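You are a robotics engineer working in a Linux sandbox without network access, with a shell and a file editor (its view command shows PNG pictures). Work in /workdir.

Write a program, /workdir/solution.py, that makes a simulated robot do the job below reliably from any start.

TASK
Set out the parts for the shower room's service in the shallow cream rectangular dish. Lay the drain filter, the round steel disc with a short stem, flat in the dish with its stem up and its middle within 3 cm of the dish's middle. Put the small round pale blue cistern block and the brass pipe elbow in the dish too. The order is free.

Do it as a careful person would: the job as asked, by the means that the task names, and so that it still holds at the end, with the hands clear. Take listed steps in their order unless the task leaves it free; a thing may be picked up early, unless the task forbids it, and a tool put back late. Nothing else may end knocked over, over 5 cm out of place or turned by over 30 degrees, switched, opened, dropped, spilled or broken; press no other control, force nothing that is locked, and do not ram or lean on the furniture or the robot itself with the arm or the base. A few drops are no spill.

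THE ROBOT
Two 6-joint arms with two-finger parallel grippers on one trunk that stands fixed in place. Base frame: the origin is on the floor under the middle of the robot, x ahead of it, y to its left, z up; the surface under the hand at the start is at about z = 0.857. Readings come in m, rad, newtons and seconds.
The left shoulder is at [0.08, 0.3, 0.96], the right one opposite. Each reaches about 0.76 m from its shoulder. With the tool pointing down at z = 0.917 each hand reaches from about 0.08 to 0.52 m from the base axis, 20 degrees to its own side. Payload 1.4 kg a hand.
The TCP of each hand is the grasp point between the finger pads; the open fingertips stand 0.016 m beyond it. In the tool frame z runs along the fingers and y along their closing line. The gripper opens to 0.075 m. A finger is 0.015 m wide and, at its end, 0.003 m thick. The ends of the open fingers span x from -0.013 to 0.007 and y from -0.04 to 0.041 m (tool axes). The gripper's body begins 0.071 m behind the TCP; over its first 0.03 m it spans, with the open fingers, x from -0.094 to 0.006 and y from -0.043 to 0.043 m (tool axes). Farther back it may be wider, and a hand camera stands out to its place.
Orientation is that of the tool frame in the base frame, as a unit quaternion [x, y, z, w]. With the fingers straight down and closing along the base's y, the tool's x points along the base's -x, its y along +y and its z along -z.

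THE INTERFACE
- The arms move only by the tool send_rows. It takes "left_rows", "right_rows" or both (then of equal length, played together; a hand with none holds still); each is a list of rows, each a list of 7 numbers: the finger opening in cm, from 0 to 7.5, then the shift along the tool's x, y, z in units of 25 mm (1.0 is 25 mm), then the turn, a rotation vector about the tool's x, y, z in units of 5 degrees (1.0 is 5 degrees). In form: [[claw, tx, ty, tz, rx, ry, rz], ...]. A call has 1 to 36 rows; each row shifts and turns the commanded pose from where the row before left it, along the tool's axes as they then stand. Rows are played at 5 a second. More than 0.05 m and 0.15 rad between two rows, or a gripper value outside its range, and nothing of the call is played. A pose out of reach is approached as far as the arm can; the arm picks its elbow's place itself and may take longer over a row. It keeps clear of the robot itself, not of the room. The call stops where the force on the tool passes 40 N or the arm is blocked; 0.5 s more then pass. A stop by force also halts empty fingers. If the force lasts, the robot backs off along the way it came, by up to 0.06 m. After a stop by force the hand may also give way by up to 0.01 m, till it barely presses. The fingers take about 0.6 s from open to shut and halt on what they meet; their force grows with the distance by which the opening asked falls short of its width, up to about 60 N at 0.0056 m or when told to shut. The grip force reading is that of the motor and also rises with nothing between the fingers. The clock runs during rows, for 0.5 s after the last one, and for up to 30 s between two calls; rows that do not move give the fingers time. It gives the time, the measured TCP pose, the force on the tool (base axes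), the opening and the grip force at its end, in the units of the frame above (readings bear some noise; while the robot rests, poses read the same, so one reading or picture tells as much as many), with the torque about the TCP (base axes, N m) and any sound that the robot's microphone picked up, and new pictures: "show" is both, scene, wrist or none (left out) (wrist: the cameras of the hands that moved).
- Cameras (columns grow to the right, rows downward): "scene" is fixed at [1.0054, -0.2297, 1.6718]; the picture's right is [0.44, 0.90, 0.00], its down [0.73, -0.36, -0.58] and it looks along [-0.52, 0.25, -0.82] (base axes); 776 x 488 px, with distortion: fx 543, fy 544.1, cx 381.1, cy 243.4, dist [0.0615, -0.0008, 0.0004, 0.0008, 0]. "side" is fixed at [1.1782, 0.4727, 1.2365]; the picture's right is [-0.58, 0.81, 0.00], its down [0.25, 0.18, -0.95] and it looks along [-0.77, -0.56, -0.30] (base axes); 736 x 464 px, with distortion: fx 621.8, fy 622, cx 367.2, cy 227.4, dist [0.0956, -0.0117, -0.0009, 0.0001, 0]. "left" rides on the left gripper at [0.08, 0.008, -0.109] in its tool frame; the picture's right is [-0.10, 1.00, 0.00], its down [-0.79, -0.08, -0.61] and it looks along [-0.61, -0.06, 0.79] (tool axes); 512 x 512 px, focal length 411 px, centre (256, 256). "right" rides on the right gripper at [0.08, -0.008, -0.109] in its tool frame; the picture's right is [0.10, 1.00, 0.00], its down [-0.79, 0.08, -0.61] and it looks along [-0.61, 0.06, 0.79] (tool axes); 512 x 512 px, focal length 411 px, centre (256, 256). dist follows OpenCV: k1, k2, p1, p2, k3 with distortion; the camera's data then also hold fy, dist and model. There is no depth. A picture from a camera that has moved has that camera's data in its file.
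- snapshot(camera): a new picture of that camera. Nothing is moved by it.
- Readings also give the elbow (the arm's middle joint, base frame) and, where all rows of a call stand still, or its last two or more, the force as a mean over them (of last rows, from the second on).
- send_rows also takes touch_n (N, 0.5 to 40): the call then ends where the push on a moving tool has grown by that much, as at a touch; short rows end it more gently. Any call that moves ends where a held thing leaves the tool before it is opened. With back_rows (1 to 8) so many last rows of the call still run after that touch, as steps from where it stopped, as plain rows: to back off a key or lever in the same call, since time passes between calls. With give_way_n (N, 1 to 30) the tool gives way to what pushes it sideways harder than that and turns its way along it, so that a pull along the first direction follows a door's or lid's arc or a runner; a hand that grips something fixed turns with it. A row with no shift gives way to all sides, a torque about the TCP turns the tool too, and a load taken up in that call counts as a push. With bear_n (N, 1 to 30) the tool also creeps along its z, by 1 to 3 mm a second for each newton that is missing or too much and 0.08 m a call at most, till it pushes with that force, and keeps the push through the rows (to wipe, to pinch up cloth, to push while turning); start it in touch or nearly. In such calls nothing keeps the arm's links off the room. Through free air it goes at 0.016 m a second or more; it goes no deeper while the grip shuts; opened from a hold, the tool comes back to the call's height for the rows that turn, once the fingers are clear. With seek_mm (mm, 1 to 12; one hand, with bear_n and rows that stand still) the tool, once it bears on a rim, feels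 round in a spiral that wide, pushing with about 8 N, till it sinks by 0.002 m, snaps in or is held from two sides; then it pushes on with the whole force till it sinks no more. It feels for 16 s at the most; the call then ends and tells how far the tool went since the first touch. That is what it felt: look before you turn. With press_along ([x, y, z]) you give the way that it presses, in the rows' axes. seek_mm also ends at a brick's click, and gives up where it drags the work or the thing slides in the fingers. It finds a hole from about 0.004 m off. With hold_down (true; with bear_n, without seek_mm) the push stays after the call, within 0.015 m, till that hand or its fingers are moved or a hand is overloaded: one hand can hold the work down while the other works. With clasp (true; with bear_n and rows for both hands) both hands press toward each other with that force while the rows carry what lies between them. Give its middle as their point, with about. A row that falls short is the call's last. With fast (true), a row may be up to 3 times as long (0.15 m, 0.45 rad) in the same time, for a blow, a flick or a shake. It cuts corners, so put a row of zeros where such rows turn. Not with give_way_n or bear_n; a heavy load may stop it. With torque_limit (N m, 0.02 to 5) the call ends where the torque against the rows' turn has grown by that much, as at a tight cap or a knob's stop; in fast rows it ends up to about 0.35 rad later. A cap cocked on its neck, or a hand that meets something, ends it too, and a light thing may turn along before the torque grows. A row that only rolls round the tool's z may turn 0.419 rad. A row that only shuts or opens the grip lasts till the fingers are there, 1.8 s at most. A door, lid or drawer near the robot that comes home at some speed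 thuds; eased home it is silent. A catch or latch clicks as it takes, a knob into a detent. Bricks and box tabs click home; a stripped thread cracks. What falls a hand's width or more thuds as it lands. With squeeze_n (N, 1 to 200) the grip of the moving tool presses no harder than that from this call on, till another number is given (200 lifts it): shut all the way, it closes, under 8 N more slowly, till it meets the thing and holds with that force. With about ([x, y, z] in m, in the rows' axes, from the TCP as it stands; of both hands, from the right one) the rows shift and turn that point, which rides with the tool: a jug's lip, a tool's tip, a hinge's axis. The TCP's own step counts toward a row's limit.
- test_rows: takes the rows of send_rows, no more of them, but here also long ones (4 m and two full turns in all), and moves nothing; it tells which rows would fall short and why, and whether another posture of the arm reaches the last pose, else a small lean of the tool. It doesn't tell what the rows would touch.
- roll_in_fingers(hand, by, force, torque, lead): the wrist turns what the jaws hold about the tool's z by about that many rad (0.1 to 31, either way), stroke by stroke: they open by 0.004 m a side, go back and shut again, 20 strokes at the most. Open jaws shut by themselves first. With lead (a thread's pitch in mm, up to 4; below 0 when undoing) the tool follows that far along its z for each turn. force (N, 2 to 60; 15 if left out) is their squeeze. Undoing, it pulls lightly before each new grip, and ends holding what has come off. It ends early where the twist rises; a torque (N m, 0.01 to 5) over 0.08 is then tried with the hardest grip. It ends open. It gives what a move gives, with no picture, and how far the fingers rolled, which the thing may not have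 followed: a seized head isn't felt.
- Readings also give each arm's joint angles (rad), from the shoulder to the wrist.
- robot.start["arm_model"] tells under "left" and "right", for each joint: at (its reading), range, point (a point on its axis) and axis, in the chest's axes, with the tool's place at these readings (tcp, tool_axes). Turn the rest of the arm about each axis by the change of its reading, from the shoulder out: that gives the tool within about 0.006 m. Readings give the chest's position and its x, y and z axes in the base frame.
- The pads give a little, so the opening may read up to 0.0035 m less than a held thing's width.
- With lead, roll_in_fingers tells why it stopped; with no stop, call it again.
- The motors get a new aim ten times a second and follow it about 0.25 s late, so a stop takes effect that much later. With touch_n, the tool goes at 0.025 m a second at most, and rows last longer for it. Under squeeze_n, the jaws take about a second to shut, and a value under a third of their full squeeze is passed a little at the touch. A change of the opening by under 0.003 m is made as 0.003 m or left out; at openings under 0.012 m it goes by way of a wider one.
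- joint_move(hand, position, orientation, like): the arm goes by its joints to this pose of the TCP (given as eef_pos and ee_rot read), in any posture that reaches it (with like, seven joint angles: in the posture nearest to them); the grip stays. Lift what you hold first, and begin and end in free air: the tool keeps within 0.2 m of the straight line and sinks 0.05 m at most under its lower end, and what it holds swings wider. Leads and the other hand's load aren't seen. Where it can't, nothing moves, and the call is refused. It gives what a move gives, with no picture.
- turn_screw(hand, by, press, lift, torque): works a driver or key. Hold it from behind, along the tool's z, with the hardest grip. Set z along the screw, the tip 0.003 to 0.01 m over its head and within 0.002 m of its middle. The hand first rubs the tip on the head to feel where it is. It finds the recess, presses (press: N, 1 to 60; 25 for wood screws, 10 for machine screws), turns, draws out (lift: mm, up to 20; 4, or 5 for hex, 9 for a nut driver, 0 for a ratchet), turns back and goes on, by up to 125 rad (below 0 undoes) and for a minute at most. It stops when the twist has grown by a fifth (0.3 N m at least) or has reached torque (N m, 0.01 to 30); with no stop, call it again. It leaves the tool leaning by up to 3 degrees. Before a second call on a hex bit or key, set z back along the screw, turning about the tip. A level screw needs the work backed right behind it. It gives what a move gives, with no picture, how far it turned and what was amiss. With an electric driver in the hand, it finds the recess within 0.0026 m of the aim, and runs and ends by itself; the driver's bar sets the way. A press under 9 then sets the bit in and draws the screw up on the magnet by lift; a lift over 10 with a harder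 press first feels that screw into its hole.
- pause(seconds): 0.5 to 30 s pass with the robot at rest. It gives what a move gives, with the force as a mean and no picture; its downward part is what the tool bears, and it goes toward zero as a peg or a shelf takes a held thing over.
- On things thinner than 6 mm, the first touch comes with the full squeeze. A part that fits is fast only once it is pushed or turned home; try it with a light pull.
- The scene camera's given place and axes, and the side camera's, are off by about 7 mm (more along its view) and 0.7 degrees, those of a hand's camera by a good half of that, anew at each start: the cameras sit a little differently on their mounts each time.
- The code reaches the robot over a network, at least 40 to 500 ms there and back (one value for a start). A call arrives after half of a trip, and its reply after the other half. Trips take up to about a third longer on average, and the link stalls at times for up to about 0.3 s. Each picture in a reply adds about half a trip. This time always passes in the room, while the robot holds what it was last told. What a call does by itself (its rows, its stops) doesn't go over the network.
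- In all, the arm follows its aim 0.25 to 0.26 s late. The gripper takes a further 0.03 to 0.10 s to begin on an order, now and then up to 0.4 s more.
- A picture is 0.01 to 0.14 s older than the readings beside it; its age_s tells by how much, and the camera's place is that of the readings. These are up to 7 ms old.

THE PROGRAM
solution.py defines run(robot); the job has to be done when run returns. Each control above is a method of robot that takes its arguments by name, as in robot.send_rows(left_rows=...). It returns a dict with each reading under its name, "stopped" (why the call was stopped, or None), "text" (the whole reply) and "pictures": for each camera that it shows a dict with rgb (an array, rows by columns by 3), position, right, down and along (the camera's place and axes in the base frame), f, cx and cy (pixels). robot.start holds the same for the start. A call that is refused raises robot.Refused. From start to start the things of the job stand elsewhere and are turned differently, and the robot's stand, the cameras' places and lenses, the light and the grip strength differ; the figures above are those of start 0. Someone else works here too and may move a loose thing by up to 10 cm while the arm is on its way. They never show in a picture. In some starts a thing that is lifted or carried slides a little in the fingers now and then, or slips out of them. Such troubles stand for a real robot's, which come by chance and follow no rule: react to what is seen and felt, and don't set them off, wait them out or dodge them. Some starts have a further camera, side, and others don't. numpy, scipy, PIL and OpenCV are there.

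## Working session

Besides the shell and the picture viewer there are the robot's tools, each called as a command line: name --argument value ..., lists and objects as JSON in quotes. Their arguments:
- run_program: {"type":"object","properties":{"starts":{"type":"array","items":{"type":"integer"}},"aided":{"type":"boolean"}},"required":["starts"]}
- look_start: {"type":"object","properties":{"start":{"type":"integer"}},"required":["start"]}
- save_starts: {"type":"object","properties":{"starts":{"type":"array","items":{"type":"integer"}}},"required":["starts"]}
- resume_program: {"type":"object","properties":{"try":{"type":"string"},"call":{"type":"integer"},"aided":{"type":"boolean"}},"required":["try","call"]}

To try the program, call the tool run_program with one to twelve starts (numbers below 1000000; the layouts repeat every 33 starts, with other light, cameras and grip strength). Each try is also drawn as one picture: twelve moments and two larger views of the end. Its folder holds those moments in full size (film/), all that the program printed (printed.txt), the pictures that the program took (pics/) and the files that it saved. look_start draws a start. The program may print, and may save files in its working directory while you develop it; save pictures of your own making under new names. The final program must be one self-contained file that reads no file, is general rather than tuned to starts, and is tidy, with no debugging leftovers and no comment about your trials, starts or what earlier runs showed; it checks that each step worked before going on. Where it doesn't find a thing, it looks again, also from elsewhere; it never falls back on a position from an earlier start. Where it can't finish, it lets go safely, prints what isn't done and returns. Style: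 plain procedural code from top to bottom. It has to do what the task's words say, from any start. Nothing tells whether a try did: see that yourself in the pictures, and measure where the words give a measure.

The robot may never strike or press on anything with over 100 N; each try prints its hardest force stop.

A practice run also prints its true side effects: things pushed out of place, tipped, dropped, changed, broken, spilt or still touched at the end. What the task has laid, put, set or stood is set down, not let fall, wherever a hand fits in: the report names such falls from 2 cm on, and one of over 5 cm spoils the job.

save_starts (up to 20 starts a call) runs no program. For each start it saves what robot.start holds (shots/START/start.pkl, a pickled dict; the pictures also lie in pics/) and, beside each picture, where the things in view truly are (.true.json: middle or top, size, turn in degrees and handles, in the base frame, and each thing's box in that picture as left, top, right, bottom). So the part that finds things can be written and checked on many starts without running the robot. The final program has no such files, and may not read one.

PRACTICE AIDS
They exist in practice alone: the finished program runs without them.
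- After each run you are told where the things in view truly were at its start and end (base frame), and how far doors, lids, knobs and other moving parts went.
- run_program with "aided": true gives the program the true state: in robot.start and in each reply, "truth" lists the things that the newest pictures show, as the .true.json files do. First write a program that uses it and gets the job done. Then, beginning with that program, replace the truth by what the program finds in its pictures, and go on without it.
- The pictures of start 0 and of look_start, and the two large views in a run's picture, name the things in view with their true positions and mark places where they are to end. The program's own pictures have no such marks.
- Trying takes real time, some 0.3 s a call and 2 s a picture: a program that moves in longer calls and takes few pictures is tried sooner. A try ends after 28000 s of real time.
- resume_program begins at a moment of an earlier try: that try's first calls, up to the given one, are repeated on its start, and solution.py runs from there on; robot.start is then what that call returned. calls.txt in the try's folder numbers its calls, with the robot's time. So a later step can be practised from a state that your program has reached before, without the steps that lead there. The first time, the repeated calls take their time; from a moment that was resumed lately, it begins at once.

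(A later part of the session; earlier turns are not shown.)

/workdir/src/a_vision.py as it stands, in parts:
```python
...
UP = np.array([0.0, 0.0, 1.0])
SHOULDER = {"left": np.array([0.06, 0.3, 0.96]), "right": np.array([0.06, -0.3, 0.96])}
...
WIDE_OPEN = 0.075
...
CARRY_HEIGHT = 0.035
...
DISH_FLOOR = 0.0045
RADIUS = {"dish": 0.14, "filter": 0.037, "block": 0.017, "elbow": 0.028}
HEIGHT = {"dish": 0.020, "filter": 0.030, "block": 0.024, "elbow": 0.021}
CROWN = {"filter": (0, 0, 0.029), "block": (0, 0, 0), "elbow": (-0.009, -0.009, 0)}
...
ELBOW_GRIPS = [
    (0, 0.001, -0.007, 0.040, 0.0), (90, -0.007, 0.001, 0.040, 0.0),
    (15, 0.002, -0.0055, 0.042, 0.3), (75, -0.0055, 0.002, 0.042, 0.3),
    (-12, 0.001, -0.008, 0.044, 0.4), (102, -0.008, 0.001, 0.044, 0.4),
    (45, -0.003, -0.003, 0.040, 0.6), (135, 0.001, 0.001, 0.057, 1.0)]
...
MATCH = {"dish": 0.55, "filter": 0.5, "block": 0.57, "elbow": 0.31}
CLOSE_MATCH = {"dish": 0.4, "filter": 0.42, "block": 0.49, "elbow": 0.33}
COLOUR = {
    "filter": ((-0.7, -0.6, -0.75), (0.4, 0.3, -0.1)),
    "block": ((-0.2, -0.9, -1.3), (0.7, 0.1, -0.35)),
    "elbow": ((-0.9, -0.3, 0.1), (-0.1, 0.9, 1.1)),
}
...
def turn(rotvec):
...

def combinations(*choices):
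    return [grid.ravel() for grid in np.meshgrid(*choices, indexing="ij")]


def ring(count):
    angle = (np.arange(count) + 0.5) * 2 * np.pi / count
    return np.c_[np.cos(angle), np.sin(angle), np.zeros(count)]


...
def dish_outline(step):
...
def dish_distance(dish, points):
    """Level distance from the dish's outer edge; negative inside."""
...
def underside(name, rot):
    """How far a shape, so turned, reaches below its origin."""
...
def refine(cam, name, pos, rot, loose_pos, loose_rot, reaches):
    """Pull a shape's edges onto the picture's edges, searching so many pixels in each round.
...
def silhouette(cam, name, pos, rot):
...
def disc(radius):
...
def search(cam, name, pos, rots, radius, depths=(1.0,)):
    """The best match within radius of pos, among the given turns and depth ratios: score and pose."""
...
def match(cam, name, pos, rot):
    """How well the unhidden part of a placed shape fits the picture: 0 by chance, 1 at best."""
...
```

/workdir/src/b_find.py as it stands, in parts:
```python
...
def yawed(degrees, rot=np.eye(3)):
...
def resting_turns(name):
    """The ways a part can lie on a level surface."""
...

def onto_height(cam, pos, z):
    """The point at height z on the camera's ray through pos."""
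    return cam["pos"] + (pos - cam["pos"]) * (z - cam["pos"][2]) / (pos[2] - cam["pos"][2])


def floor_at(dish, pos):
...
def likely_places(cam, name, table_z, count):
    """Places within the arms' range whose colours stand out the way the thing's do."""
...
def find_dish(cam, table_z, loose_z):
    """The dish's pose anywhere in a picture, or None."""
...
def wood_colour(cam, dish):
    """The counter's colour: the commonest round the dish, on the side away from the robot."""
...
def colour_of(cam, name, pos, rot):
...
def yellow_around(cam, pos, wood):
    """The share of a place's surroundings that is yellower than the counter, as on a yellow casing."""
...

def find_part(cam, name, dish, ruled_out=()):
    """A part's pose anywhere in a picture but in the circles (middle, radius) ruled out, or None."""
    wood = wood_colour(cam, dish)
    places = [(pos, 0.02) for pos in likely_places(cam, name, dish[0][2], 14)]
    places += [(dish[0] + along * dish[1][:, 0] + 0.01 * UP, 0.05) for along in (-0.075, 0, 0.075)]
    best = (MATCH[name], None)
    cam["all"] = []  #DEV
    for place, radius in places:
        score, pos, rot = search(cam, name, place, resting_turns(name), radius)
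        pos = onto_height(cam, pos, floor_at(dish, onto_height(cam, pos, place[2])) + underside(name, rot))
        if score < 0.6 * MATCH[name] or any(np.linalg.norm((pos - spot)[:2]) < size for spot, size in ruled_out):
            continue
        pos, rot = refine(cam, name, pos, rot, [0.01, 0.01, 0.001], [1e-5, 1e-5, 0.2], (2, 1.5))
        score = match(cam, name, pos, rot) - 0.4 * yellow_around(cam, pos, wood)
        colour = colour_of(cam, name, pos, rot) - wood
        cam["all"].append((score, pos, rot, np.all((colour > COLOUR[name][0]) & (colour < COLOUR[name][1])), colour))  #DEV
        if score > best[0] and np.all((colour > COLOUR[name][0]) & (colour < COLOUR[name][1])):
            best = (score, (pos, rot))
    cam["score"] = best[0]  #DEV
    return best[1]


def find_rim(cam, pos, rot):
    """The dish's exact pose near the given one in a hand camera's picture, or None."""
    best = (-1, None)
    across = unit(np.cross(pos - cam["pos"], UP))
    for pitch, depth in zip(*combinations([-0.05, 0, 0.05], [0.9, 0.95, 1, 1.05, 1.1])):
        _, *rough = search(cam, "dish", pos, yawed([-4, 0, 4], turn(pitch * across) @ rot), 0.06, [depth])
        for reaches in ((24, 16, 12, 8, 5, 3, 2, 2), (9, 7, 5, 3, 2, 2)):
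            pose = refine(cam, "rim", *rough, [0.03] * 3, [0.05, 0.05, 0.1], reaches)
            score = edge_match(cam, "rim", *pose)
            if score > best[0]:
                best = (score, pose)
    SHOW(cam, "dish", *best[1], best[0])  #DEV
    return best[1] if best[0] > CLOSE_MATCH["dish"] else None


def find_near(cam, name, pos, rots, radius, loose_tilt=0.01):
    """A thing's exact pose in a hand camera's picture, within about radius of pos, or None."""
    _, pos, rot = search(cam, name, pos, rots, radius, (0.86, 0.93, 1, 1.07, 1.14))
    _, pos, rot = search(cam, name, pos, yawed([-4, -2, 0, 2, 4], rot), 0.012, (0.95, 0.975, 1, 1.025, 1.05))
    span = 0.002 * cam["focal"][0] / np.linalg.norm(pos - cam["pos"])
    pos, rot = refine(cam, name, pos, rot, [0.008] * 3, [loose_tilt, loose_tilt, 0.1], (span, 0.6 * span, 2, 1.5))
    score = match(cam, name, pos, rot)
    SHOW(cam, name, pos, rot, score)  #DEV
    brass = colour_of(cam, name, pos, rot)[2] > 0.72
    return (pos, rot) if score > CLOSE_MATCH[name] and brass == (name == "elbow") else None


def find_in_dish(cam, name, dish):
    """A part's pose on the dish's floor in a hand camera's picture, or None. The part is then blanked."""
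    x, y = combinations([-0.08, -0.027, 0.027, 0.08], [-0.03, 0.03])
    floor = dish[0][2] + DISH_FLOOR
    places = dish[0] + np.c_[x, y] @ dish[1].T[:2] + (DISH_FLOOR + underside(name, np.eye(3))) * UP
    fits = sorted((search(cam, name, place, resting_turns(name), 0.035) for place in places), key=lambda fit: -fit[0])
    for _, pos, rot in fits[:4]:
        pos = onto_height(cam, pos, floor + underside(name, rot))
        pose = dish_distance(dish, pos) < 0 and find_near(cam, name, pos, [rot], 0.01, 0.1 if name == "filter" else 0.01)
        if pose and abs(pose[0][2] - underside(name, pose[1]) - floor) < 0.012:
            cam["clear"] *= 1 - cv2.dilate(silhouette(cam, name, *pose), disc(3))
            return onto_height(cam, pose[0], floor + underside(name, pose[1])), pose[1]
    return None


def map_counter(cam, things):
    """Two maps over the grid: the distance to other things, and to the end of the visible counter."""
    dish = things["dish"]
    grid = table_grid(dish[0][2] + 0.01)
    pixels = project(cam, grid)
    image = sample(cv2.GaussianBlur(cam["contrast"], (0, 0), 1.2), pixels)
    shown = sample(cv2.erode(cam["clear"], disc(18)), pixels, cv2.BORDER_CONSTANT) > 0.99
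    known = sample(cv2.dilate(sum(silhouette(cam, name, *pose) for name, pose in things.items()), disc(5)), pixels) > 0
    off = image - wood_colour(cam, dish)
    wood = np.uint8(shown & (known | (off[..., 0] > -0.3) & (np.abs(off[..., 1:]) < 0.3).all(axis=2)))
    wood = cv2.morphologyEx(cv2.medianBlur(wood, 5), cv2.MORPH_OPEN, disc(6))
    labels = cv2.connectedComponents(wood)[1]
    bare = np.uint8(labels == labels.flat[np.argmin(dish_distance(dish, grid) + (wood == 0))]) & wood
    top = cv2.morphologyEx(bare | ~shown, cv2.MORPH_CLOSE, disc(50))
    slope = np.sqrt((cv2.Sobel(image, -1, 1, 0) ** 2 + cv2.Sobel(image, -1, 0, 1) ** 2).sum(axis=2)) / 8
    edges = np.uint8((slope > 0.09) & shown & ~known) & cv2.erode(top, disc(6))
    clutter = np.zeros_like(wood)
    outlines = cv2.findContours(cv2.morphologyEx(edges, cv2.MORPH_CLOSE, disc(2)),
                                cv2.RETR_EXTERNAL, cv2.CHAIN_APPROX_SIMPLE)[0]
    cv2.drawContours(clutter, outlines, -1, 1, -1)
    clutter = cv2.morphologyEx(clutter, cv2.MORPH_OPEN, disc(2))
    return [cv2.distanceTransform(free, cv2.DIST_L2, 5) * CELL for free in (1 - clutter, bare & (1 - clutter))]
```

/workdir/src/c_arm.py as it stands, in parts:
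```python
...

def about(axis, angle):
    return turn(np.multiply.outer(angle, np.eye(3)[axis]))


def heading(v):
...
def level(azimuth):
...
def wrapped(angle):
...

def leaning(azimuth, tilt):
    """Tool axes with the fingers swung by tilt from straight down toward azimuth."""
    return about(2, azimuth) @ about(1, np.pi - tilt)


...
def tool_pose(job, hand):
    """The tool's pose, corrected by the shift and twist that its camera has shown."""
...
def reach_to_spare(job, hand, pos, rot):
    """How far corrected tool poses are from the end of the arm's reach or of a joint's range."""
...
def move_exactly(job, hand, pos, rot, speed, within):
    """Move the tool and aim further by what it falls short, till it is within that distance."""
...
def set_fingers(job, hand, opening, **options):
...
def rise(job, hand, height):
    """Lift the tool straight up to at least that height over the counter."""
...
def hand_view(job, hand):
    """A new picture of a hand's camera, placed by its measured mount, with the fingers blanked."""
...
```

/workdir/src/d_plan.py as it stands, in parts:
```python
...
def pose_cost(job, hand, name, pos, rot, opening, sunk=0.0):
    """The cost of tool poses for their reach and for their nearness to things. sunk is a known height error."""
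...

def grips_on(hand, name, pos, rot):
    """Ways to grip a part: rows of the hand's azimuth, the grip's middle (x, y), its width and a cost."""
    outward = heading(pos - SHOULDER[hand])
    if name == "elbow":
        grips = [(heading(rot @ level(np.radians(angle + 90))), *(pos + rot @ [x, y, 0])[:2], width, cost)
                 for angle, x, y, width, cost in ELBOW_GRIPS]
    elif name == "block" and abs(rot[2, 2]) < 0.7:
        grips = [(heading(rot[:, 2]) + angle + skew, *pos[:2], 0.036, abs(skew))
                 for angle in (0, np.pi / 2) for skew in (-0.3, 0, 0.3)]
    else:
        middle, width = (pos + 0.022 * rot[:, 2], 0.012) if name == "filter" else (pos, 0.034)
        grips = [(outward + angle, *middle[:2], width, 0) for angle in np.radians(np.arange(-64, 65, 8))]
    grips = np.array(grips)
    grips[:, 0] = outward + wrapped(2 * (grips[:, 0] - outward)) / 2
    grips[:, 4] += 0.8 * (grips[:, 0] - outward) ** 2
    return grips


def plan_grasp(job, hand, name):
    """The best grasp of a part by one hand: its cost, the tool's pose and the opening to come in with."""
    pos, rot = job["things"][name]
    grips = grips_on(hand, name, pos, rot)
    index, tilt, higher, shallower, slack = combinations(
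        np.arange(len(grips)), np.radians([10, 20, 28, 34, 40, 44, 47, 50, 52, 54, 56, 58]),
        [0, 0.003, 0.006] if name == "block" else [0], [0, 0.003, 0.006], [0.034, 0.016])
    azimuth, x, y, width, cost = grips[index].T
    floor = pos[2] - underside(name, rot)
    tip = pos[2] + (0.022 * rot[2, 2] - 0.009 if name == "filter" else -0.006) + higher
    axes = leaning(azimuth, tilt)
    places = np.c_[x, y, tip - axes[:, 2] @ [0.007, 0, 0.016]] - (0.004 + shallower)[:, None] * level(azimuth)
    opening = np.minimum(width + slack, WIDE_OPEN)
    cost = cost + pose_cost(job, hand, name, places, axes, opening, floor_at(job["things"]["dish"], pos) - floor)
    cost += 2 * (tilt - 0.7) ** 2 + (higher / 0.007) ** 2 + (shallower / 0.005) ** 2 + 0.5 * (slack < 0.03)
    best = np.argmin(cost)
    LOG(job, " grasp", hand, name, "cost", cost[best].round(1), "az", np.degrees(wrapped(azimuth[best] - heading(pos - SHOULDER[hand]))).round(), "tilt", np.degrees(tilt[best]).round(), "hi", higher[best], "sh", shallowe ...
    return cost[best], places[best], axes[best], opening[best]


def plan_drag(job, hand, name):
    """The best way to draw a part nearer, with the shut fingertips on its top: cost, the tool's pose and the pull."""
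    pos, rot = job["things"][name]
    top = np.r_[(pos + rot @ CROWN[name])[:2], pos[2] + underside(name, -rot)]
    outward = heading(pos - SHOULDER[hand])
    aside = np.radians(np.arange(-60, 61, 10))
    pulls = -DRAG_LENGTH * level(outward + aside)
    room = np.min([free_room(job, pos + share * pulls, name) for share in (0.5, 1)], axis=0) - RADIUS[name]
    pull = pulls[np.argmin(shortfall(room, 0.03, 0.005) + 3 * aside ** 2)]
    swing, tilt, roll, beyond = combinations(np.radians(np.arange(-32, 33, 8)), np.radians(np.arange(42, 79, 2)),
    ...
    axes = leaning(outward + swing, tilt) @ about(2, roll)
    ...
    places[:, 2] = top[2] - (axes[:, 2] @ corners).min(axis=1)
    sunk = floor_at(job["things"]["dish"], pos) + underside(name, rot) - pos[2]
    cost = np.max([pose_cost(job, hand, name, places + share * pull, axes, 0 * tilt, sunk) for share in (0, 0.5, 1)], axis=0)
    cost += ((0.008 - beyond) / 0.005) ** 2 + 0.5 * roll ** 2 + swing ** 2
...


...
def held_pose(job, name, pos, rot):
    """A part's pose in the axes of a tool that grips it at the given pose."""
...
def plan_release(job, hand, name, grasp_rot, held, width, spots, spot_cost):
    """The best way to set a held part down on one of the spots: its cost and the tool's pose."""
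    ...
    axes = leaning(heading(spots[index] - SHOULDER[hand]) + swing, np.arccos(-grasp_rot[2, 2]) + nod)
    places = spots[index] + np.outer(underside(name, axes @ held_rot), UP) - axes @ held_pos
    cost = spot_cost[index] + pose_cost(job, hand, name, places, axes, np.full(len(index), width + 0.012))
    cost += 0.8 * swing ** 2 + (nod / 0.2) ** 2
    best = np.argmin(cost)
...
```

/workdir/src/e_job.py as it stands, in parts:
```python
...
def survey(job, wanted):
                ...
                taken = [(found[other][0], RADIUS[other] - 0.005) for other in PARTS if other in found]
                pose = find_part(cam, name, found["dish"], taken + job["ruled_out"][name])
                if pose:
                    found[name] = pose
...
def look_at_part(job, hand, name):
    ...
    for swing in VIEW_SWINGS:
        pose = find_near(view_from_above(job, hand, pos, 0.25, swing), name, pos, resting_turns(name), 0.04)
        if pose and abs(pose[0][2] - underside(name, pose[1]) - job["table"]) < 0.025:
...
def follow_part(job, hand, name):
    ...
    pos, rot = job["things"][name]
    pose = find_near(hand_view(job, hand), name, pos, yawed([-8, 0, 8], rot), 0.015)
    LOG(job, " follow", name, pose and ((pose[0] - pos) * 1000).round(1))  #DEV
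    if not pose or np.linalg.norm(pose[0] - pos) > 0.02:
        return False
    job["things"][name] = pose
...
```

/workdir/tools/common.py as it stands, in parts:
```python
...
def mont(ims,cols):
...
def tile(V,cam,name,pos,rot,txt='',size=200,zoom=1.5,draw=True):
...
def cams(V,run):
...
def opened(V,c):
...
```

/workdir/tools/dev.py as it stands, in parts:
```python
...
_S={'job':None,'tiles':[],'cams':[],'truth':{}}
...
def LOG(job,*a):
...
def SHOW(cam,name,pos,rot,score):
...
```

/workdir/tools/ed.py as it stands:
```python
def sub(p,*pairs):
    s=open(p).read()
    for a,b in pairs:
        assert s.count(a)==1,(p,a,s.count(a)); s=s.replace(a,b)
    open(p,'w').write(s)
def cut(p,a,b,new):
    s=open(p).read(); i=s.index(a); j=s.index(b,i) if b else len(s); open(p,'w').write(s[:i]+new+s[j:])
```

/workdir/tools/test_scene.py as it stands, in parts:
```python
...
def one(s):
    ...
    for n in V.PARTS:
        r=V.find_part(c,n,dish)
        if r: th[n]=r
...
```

View /workdir/view/a.png

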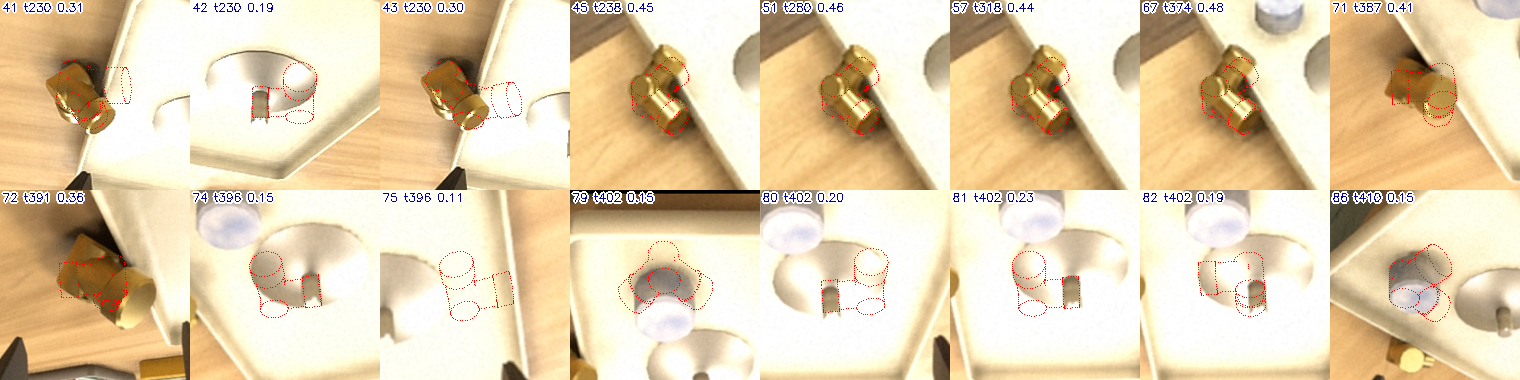

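```bash
cd /workdir && export OMP_NUM_THREADS=1 OPENBLAS_NUM_THREADS=1 && python3 - <<'E'
import sys; sys.path[:0]=['tools']
from ed import *
p='src/b_find.py'
sub(p,('''def onto_height(''','''def askew_turns(name):
    """The ways a part can lean on something."""
    count, lowest = {"filter": (50, 0.6), "block": (70, 0), "elbow": (30, 0)}[name]
    tilts = np.arccos(np.linspace(1, lowest, count))[:, None] * level(2.4 * np.arange(count))
    return (turn(tilts)[:, None] @ yawed(np.arange(0, 360, 24 if name == "elbow" else 360))).reshape(-1, 3, 3)


def onto_height('''))
cut(p,'def find_part','def find_rim','''def find_part(cam, name, dish, ruled_out, askew):
    """A part's pose anywhere in a picture but in the circles (middle, radius) ruled out, or None."""
    wood = wood_colour(cam, dish)
    places = [(pos, 0.02) for pos in likely_places(cam, name, dish[0][2], 14)]
    places += [(dish[0] + along * dish[1][:, 0] + 0.01 * UP, 0.05) for along in (-0.075, 0, 0.075)]
    if askew:
        places += [(dish[0] + dish[1] @ point + 0.015 * UP, 0.035) for point in dish_outline(0.06)[0]]
    fits = [(*search(cam, name, place, resting_turns(name), radius), place[2]) for place, radius in places]
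    best = (MATCH[name] + ASKEW_DOUBT * askew, None)
    cam["all"] = []  #DEV
    for score, pos, rot, height in sorted(fits, key=lambda fit: -fit[0])[:4 if askew and name == "elbow" else None]:
        pos = onto_height(cam, pos, height)
        if score < 0.5 * MATCH[name] or any(np.linalg.norm((pos - spot)[:2]) < size for spot, size in ruled_out):
            continue
        if askew:
            _, pos, rot = search(cam, name, pos, askew_turns(name), 0.02)
        pos = onto_height(cam, pos, floor_at(dish, onto_height(cam, pos, height)) + underside(name, rot))
        pos, rot = refine(cam, name, pos, rot, [0.01, 0.01, 0.001], [0.2] * 3 if askew else [1e-5, 1e-5, 0.2], (2, 1.5))
        score = match(cam, name, pos, rot) - 0.4 * yellow_around(cam, pos, wood)
        colour = colour_of(cam, name, pos, rot) - wood
        cam["all"].append((score, pos, rot, np.all((colour > COLOUR[name][0]) & (colour < COLOUR[name][1])), colour))  #DEV
        if score > best[0] and np.all((colour > COLOUR[name][0]) & (colour < COLOUR[name][1])):
            best = (score, (pos, rot))
    cam["score"] = best[0]  #DEV
    return best[1]


''')
cut(p,'def find_near','def find_in_dish','''def fit_near(cam, name, pos, rots, radius, loose_tilt):
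    """A part's best match in a hand camera's picture, within about radius of pos: score and pose."""
    _, pos, rot = search(cam, name, pos, rots, radius, (0.86, 0.93, 1, 1.07, 1.14) if len(rots) < 100 else (0.95, 1.05))
    nudges = np.transpose(combinations(*[[-0.14, 0, 0.14]] * 3)) if loose_tilt > 0.1 else np.outer([-0.04, 0, 0.04], UP)
    for size in (1.5, 0.7):
        _, pos, rot = search(cam, name, pos, turn(size * nudges) @ rot, 0.008, 1 + size * np.array([-0.025, 0, 0.025]))
    span = 0.002 * cam["focal"][0] / np.linalg.norm(pos - cam["pos"])
    pos, rot = refine(cam, name, pos, rot, [0.008] * 3, [loose_tilt, loose_tilt, 0.1], (span, 0.6 * span, 2, 1.5))
    brass = colour_of(cam, name, pos, rot)[2] > 0.72
    score = match(cam, name, pos, rot) * (brass == (name == "elbow"))
    SHOW(cam, name, pos, rot, score)  #DEV
    return score, (pos, rot)


def find_near(cam, name, pos):
    """The pose of a part that lies or leans near pos in a hand camera's picture, or None."""
    score, pose = fit_near(cam, name, pos, resting_turns(name), 0.04, 0.01)
    if 0.2 < score < 0.6:
        askew_score, askew_pose = fit_near(cam, name, pos, askew_turns(name), 0.04, 0.2)
        if askew_score > max(score, CLOSE_MATCH[name]) + ASKEW_DOUBT:
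            return askew_pose
    return pose if score > CLOSE_MATCH[name] else None


''')
cut(p,'        pose = dish_distance(dish, pos) < 0 and find_near','def map_counter','''        if dish_distance(dish, pos) < 0:
            score, (pos, rot) = fit_near(cam, name, pos, [rot], 0.01, 0.1 if name == "filter" else 0.01)
            if score > CLOSE_MATCH[name] and abs(pos[2] - underside(name, rot) - floor) < 0.012:
                cam["clear"] *= 1 - cv2.dilate(silhouette(cam, name, pos, rot), disc(3))
                return onto_height(cam, pos, floor + underside(name, rot)), rot
    return None


''')
s=open('src/c_arm.py').read(); a=s.index('def about'); b=s.index('def leaning'); geo=s[a:b]; open('src/c_arm.py','w').write(s[:a]+s[b:])
sub('src/a_vision.py',('def combinations',geo+'def combinations'),('COLOUR = {','ASKEW_DOUBT = 0.1\nCOLOUR = {'),
('''    angle = (np.arange(count) + 0.5) * 2 * np.pi / count
    return np.c_[np.cos(angle), np.sin(angle), np.zeros(count)]''','''    return level((np.arange(count) + 0.5) * 2 * np.pi / count)'''))
p='src/d_plan.py'
cut(p,'def grips_on','def plan_drag','''def grips_on(hand, name, pos, rot):
    """Ways to grip a part with a level closing line: rows of the hand's azimuth, the grip's middle, width and cost."""
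    outward = heading(pos - SHOULDER[hand])
    if name == "elbow":
        lines = [(rot @ level(np.radians(angle)), pos + rot @ [x, y, 0], *rest) for angle, x, y, *rest in ELBOW_GRIPS]
        lines.append((rot[:, 2], pos + rot @ CROWN[name], HEIGHT[name], 0))
        grips = [(heading(line) + np.pi / 2, *middle, width + 0.02 * abs(line[2]), cost + 12 * line[2] ** 2)
                 for line, middle, width, cost in lines if abs(line[2]) < 0.8]
    else:
        azimuths = outward + np.radians(np.arange(-72, 73, 8))
        slants = np.abs(level(azimuths + np.pi / 2) @ rot[:, 2])
        middle, width = (pos + 0.022 * rot[:, 2], 0.012) if name == "filter" else (pos, 0.034)
        grips = [(azimuth, *middle, width + 0.01 * slant, 12 * min(slant ** 2, 1 - slant ** 2))
                 for azimuth, slant in zip(azimuths, slants)]
    grips = np.array(grips)
    grips[:, 0] = outward + wrapped(2 * (grips[:, 0] - outward)) / 2
    grips[:, -1] += 0.8 * (grips[:, 0] - outward) ** 2
    return grips


def height_error(job, name):
    """How far a part was seen below the surface that it must rest on."""
    pos, rot = job["things"][name]
    return floor_at(job["things"]["dish"], pos) + underside(name, rot) - pos[2]


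def plan_grasp(job, hand, name):
    """The best grasp of a part by one hand: its cost, the tool's pose and the opening to come in with."""
    grips = grips_on(hand, name, *job["things"][name])
    index, tilt, higher, shallower, slack = combinations(
        np.arange(len(grips)), np.radians([10, 20, 28, 34, 40, 44, 47, 50, 52, 54, 56, 58]),
        [0, 0.003, 0.006] if name == "block" else [0, 0.002], [0, 0.003, 0.006], [0.034, 0.016])
    azimuth, x, y, z, width, cost = grips[index].T
    tip = z + higher - (0.009 if name == "filter" else 0.006)
    axes = leaning(azimuth, tilt)
    places = np.c_[x, y, tip - axes[:, 2] @ [0.007, 0, 0.016]] - (0.004 + shallower)[:, None] * level(azimuth)
    opening = np.minimum(width + slack, WIDE_OPEN)
    cost = cost + pose_cost(job, hand, name, places + height_error(job, name) * UP, places, axes, opening)
    cost += 2 * (tilt - 0.7) ** 2 + higher / 0.007 + (shallower / 0.005) ** 2 + 0.5 * (slack < 0.03)
    best = np.argmin(cost)
    LOG(job, " grasp", hand, name, "cost", cost[best].round(1), "az", np.degrees(wrapped(azimuth[best] - heading(places[best] - SHOULDER[hand]))).round(), "tilt", np.degrees(tilt[best]).round(), "hi", higher[best], "sh", shallower[best], "open", opening[best].round(3), "grip", index[best], "spare", reach_to_spare(job, hand, places[best], axes[best]).round(3))  #DEV
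    return cost[best], places[best], axes[best], opening[best]


''')
sub(p,('places + height_error(job, name) * UP, places, axes, opening)','places, axes, opening, height_error(job, name))'),
('''    sunk = floor_at(job["things"]["dish"], pos) + underside(name, rot) - pos[2]
''','''    sunk = height_error(job, name)
'''),
('''    places = spots[index] + np.outer(underside(name, axes @ held_rot), UP) - axes @ held_pos
''','''    height = underside(name, axes @ held_rot)
    places = spots[index] + np.outer(height, UP) - axes @ held_pos
'''),('cost += 0.8 * swing ** 2 + (nod / 0.2) ** 2','cost += 0.8 * swing ** 2 + (nod / 0.3) ** 2 + 120 * (height - height.min())'))
p='src/e_job.py'
sub(p,('''                pose = find_part(cam, name, found["dish"], taken + job["ruled_out"][name])
''','''                pose = find_part(cam, name, found["dish"], taken + job["ruled_out"][name], False)
                if name == wanted and not pose:
                    pose = find_part(cam, name, found["dish"], taken + job["ruled_out"][name], True)
'''),('name, pos, resting_turns(name), 0.04)','name, pos)'),
('''    pose = find_near(hand_view(job, hand), name, pos, yawed([-8, 0, 8], rot), 0.015)
    LOG(job, " follow", name, pose and ((pose[0] - pos) * 1000).round(1))  #DEV
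    if not pose or np.linalg.norm(pose[0] - pos) > 0.02:
''','''    loose_tilt = 0.01 if rot[2, 2] > 0.99 else 0.2
    score, pose = fit_near(hand_view(job, hand), name, pos, yawed([-8, 0, 8], rot), 0.015, loose_tilt)
    LOG(job, " follow", name, ((pose[0] - pos) * 1000).round(1), "None" if score < CLOSE_MATCH[name] or np.linalg.norm(pose[0] - pos) > 0.02 else "")  #DEV
    if score < CLOSE_MATCH[name] or np.linalg.norm(pose[0] - pos) > 0.02:
'''))
sub('tools/test_scene.py',('V.find_part(c,n,dish)','V.find_part(c,n,dish,[(th[o][0],V.RADIUS[o]-.005) for o in V.PARTS if o in th],bool(os.environ.get("ASKEW")))'))
E
python3 tools/build.py; cat > /tmp/v.py <<'E'
import sys,pickle,time; sys.path[:0]=['src','tools']
import e_job as V, common as C, cv2, numpy as np, dev
cs=C.cams(V,'runs/014_start18'); ims=[]
P=cs[67][2]
for k in (41,71,72,95,96):
    c=C.opened(V,cs[k][0]); t=time.time(); r=V.find_near(c,'elbow',P); p,R,s=dev._S['last']
    print(k,r is not None,p.round(3),np.degrees(np.arccos(R[2,2])).round(),round(s,2),round(time.time()-t,1)); ims.append(C.tile(V,c,'elbow',p,R,f'{k} {s:.2f}',size=190,zoom=1.6))
c=C.opened(V,cs[67][0]); dish=V.find_dish(c,c['table'],.0005); t=time.time(); r=V.find_part(c,'elbow',dish,[],True); print(r[0],c['score'],time.time()-t,np.degrees(np.arccos(r[1][2,2])))
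ims.append(C.tile(V,c,'elbow',*r,'',size=190,zoom=1.6))
cv2.imwrite('view/a.png',C.mont(ims,6))
E
python3 /tmp/v.py
```

```text
1246 lines
unused: set()
41 True [ 0.604 -0.013  0.88 ] 44.0 0.71 7.8
71 True [ 0.597 -0.01   0.881] 46.0 0.76 8.0
72 True [ 0.596 -0.01   0.882] 45.0 0.72 8.3
95 True [ 0.598 -0.012  0.882] 44.0 0.78 8.3
96 True [ 0.597 -0.011  0.883] 46.0 0.73 8.0
[ 0.5941862  -0.00993746  0.88547333] 0.6033556461334229 16.04679584503174 49.656438264623176
```

View /workdir/view/a.png

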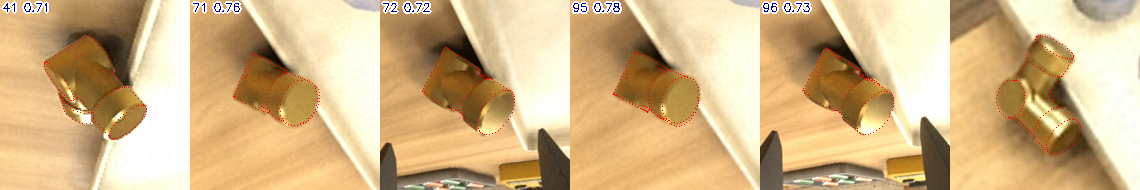

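```bash
cd /workdir && cat > tools/exp_drop.py <<'E'
_carry, _dropped = carry, {}


def carry(job, hand, name):
    _dropped[name] = _dropped.get(name, 0) + 1
    if _dropped[name] > 1:
        return _carry(job, hand, name)
    rng = np.random.default_rng(int(job["now"]["clock"] * 10))
    start, axes = tool_pose(job, hand)
    dish = job["things"]["dish"]
    held = held_pose(job, name, start, axes)
    way = np.linspace(job["things"][name][0], dish[0], 300)
    off = rng.uniform(-1, 1) * {"filter": 0.02, "elbow": 0.01, "block": 0.007}[name]
    spot = np.r_[way[np.argmin(abs(dish_distance(dish, way) + 0.002 - off))][:2], dish[0][2] + DISH_FLOOR + CARRY_HEIGHT]
    _, pos, rot = plan_release(job, hand, name, axes, held, 0.03, spot[None], np.zeros(1))
    move_exactly(job, hand, start + CARRY_HEIGHT * UP, axes, 0.05, 0.005) and move_exactly(job, hand, pos, rot, 0.08, 0.005)
    set_fingers(job, hand, 0.075)
    rise(job, hand, 0.13)
    import dev
    job["robot"].snapshot(camera=hand)
    T = dev._S["truth"][name]
    LOG(job, "TRUTH-dropped", name, round(off, 3), T["centre"], "tilt", T["tilt"])
E
python3 tools/build.py tools/exp_drop.py; export OMP_NUM_THREADS=1 OPENBLAS_NUM_THREADS=1; ASKEW=1 timeout 570 python3 tools/test_scene.py 0 1 2 4 5 6 9 13 16 19 36 38 40 44 48 2>&1 | grep -v col\ 
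```

```text
1270 lines
unused: set()
194.72050499916077
filter missing [] colour rejected []
  true [(13, 0.62), (5, 0.63), (44, 0.63), (4, 0.65), (9, 0.66), (16, 0.68)] 0.72 false [(44, 0.68), (44, 0.68), (2, 0.66), (44, 0.66), (4, 0.65), (44, 0.65)]
dish missing [] colour rejected []
  true [(9, 0.69), (4, 0.7), (44, 0.72), (13, 0.75), (36, 0.76), (5, 0.77)] 0.84 false []
block missing [44] colour rejected []
  true [(5, 0.74), (16, 0.75), (38, 0.76), (19, 0.77), (48, 0.78), (4, 0.79)] 0.79 false [(4, 0.7), (4, 0.69), (40, 0.66), (4, 0.65), (4, 0.65), (6, 0.64)]
elbow missing [19] colour rejected []
  true [(44, 0.41), (38, 0.54), (40, 0.58), (5, 0.59), (16, 0.61), (4, 0.61)] 0.62 false [(44, 0.34), (6, 0.33), (9, 0.32), (6, 0.32), (9, 0.32), (19, 0.32)]
```

run_program --starts '[3,12,13]' --aided true

```text
start 3: the program ran to its end; ended at 543 s after 261 calls; force stops 0; side effects: none; picture: runs/015_start3/film.png
truly, at the start (base frame, m): drain hair trap middle [0.624, 0.243, 0.875], turned -112.0 degrees; cream welcome tray top [0.567, 0.033, 0.865], turned 105.0 degrees; cistern block middle [0.726, -0.206, 0.872], turned 154.0 degrees; cream welcome tray middle [0.567, 0.033, 0.87], turned 105.0 degrees; brass elbow middle [0.564, -0.268, 0.871], turned -34.0 degrees; plain soap round middle [0.762, 0.272, 0.869], turned 94.0 degrees; plain soap round middle [0.781, 0.213, 0.869], turned 94.0 degrees; plain soap round middle [0.771, 0.152, 0.869], turned 94.0 degrees; travel bottle middle [0.803, 0.385, 0.909], turned 94.0 degrees; rechargeable cell middle [0.814, -0.264, 0.871], turned -87.0 degrees; rechargeable cell middle [0.817, -0.296, 0.871], turned -88.0 degrees; spare soaps drawer middle [0.647, 0.032, 0.685],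 slid to 0.0 (shut 0.0, open 0.304); travel bottle cap middle [0.803, 0.385, 0.953], turned 94.0 degrees; spare cells drawer middle [0.602, 0.612, 0.685], slid to 0.0 (shut 0.0, open 0.304); rechargeable cell middle [0.819, -0.333, 0.871], turned -89.0 degrees; travel bottle middle [0.798, 0.455, 0.909], turned 94.0 degrees
truly, at the end (base frame, m): drain hair trap middle [0.561, 0.052, 0.879], turned -135.0 degrees; cream welcome tray top [0.558, 0.05, 0.865], turned 107.0 degrees; cistern block middle [0.545, -0.027, 0.876], turned -125.0 degrees; cream welcome tray middle [0.558, 0.05, 0.87], turned 107.0 degrees; brass elbow middle [0.602, -0.008, 0.885], turned 38.0 degrees
truly, parts that move: spare soaps drawer slides from 0 (shut) to 304 (open) mm: 0 at the start, 0 to 0 on the way, 0 at the end; spare cells drawer slides from 0 (shut) to 304 (open) mm: 0 at the start, 0 to 0 on the way, 0 at the end; sewing things drawer slides from 0 (shut) to 304 (open) mm: 0 at the start, 0 to 0 on the way, 0 at the end; cell test key slides from 0 (shut) to 3 (open) mm: -0 at the start, -0 to -0 on the way, -0 at the end; door keys drawer slides from 0 (shut) to 304 (open) mm: 0 at the start, 0 to 0 on the way, 0 at the end; alarm test key slides from 0 (shut) to 3 (open) mm: -0 at the start, -0 to -0 on the way, -0 at the end

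start 12: the program ran to its end; ended at 601 s after 236 calls; force stops 0; side effects: cistern block was let fall 2 cm into its place; picture: runs/015_start12/film.png
truly, at the start (base frame, m): drain hair trap middle [0.58, 0.268, 0.879], turned 13.0 degrees; cream welcome tray top [0.602, 0.111, 0.868], turned -171.0 degrees; cistern block middle [0.728, -0.198, 0.876], turned -178.0 degrees; cream welcome tray middle [0.602, 0.111, 0.874], turned -171.0 degrees; brass elbow middle [0.562, -0.233, 0.875], turned -87.0 degrees; sewing things drawer middle [0.639, -0.535, 0.688], slid to 0.0 (shut 0.0, open 0.304); rechargeable cell middle [0.793, -0.3, 0.875], turned -94.0 degrees; rechargeable cell middle [0.792, -0.337, 0.875], turned -96.0 degrees; rechargeable cell middle [0.795, -0.268, 0.875], turned -94.0 degrees; plain soap round middle [0.807, 0.27, 0.873], turned 87.0 degrees; spare soaps drawer middle [0.664, 0.046, 0.688], slid to 0.0 (shut 0.0, open 0.304); plain soap round middle [0.802, 0.15, 0.873], turned 87.0 degrees; plain soap round middle [0.82, 0.21, 0.873], turned 87.0 degrees; cell tray middle [0.832, -0.301, 0.873], turned -93.0 degrees; flat key middle [0.813, -0.418, 0.868], turned 107.0 degrees
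truly, at the end (base frame, m): drain hair trap middle [0.608, 0.12, 0.883], turned 23.0 degrees; cream welcome tray top [0.602, 0.111, 0.868], turned -171.0 degrees; cistern block middle [0.626, 0.073, 0.885], turned -172.0 degrees; cream welcome tray middle [0.602, 0.111, 0.874], turned -171.0 degrees; brass elbow middle [0.588, 0.051, 0.889], turned -58.0 degrees
truly, parts that move: sewing things drawer slides from 0 (shut) to 304 (open) mm: 0 at the start, 0 to 0 on the way, 0 at the end; spare soaps drawer slides from 0 (shut) to 304 (open) mm: 0 at the start, 0 to 0 on the way, 0 at the end; door keys drawer slides from 0 (shut) to 304 (open) mm: 0 at the start, 0 to 0 on the way, 0 at the end; cell test key slides from 0 (shut) to 3 (open) mm: -0 at the start, -0 to -0 on the way, -0 at the end; torch switch slides from 0 (shut) to 3 (open) mm: -0 at the start, -0 to -0 on the way, -0 at the end; torch crank turns from -1e+06 (shut) to 1e+06 (open) degrees: -0 at the start, -0 to -0 on the way, -0 at the end
Not done: the block isn't properly in the dish.

start 13: the program ran to its end; ended at 857 s after 345 calls; force stops 0; side effects: none; picture: runs/015_start13/film.png
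truly, at the start (base frame, m): drain hair trap middle [0.601, 0.287, 0.867], turned 16.0 degrees; cream welcome tray top [0.57, -0.027, 0.856], turned 176.0 degrees; cistern block middle [0.72, -0.182, 0.864], turned 112.0 degrees; cream welcome tray middle [0.57, -0.027, 0.862], turned 176.0 degrees; brass elbow middle [0.644, -0.311, 0.863], turned 94.0 degrees; rechargeable cell middle [0.768, -0.341, 0.862], turned -97.0 degrees; rechargeable cell middle [0.771, -0.309, 0.862], turned -97.0 degrees; rechargeable cell middle [0.764, -0.378, 0.862], turned -99.0 degrees; sewing things drawer middle [0.602, -0.569, 0.676], slid to 0.0 (shut 0.0, open 0.304); cell tray middle [0.807, -0.344, 0.861], turned -95.0 degrees; plain soap round middle [0.809, 0.228, 0.861], turned 85.0 degrees; spare soaps drawer middle [0.655, 0.011, 0.676], slid to 0.0 (shut 0.0, open 0.304); plain soap round middle [0.818, 0.167, 0.861], turned 85.0 degrees; plain soap round middle [0.798, 0.108, 0.861], turned 85.0 degrees
truly, at the end (base frame, m): drain hair trap middle [0.579, 0.082, 0.877], turned -13.0 degrees; cream welcome tray top [0.57, -0.027, 0.856], turned 176.0 degrees; cistern block middle [0.629, -0.039, 0.868], turned 128.0 degrees; cream welcome tray middle [0.57, -0.027, 0.862], turned 176.0 degrees; brass elbow middle [0.508, -0.002, 0.867], turned 103.0 degrees
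truly, parts that move: sewing things drawer slides from 0 (shut) to 304 (open) mm: 0 at the start, 0 to 0 on the way, 0 at the end; spare soaps drawer slides from 0 (shut) to 304 (open) mm: 0 at the start, 0 to 0 on the way, 0 at the end; cell test key slides from 0 (shut) to 3 (open) mm: -0 at the start, -0 to -0 on the way, -0 at the end; door keys drawer slides from 0 (shut) to 304 (open) mm: 0 at the start, 0 to 0 on the way, 0 at the end
Not done: the filter isn't properly in the dish.
```

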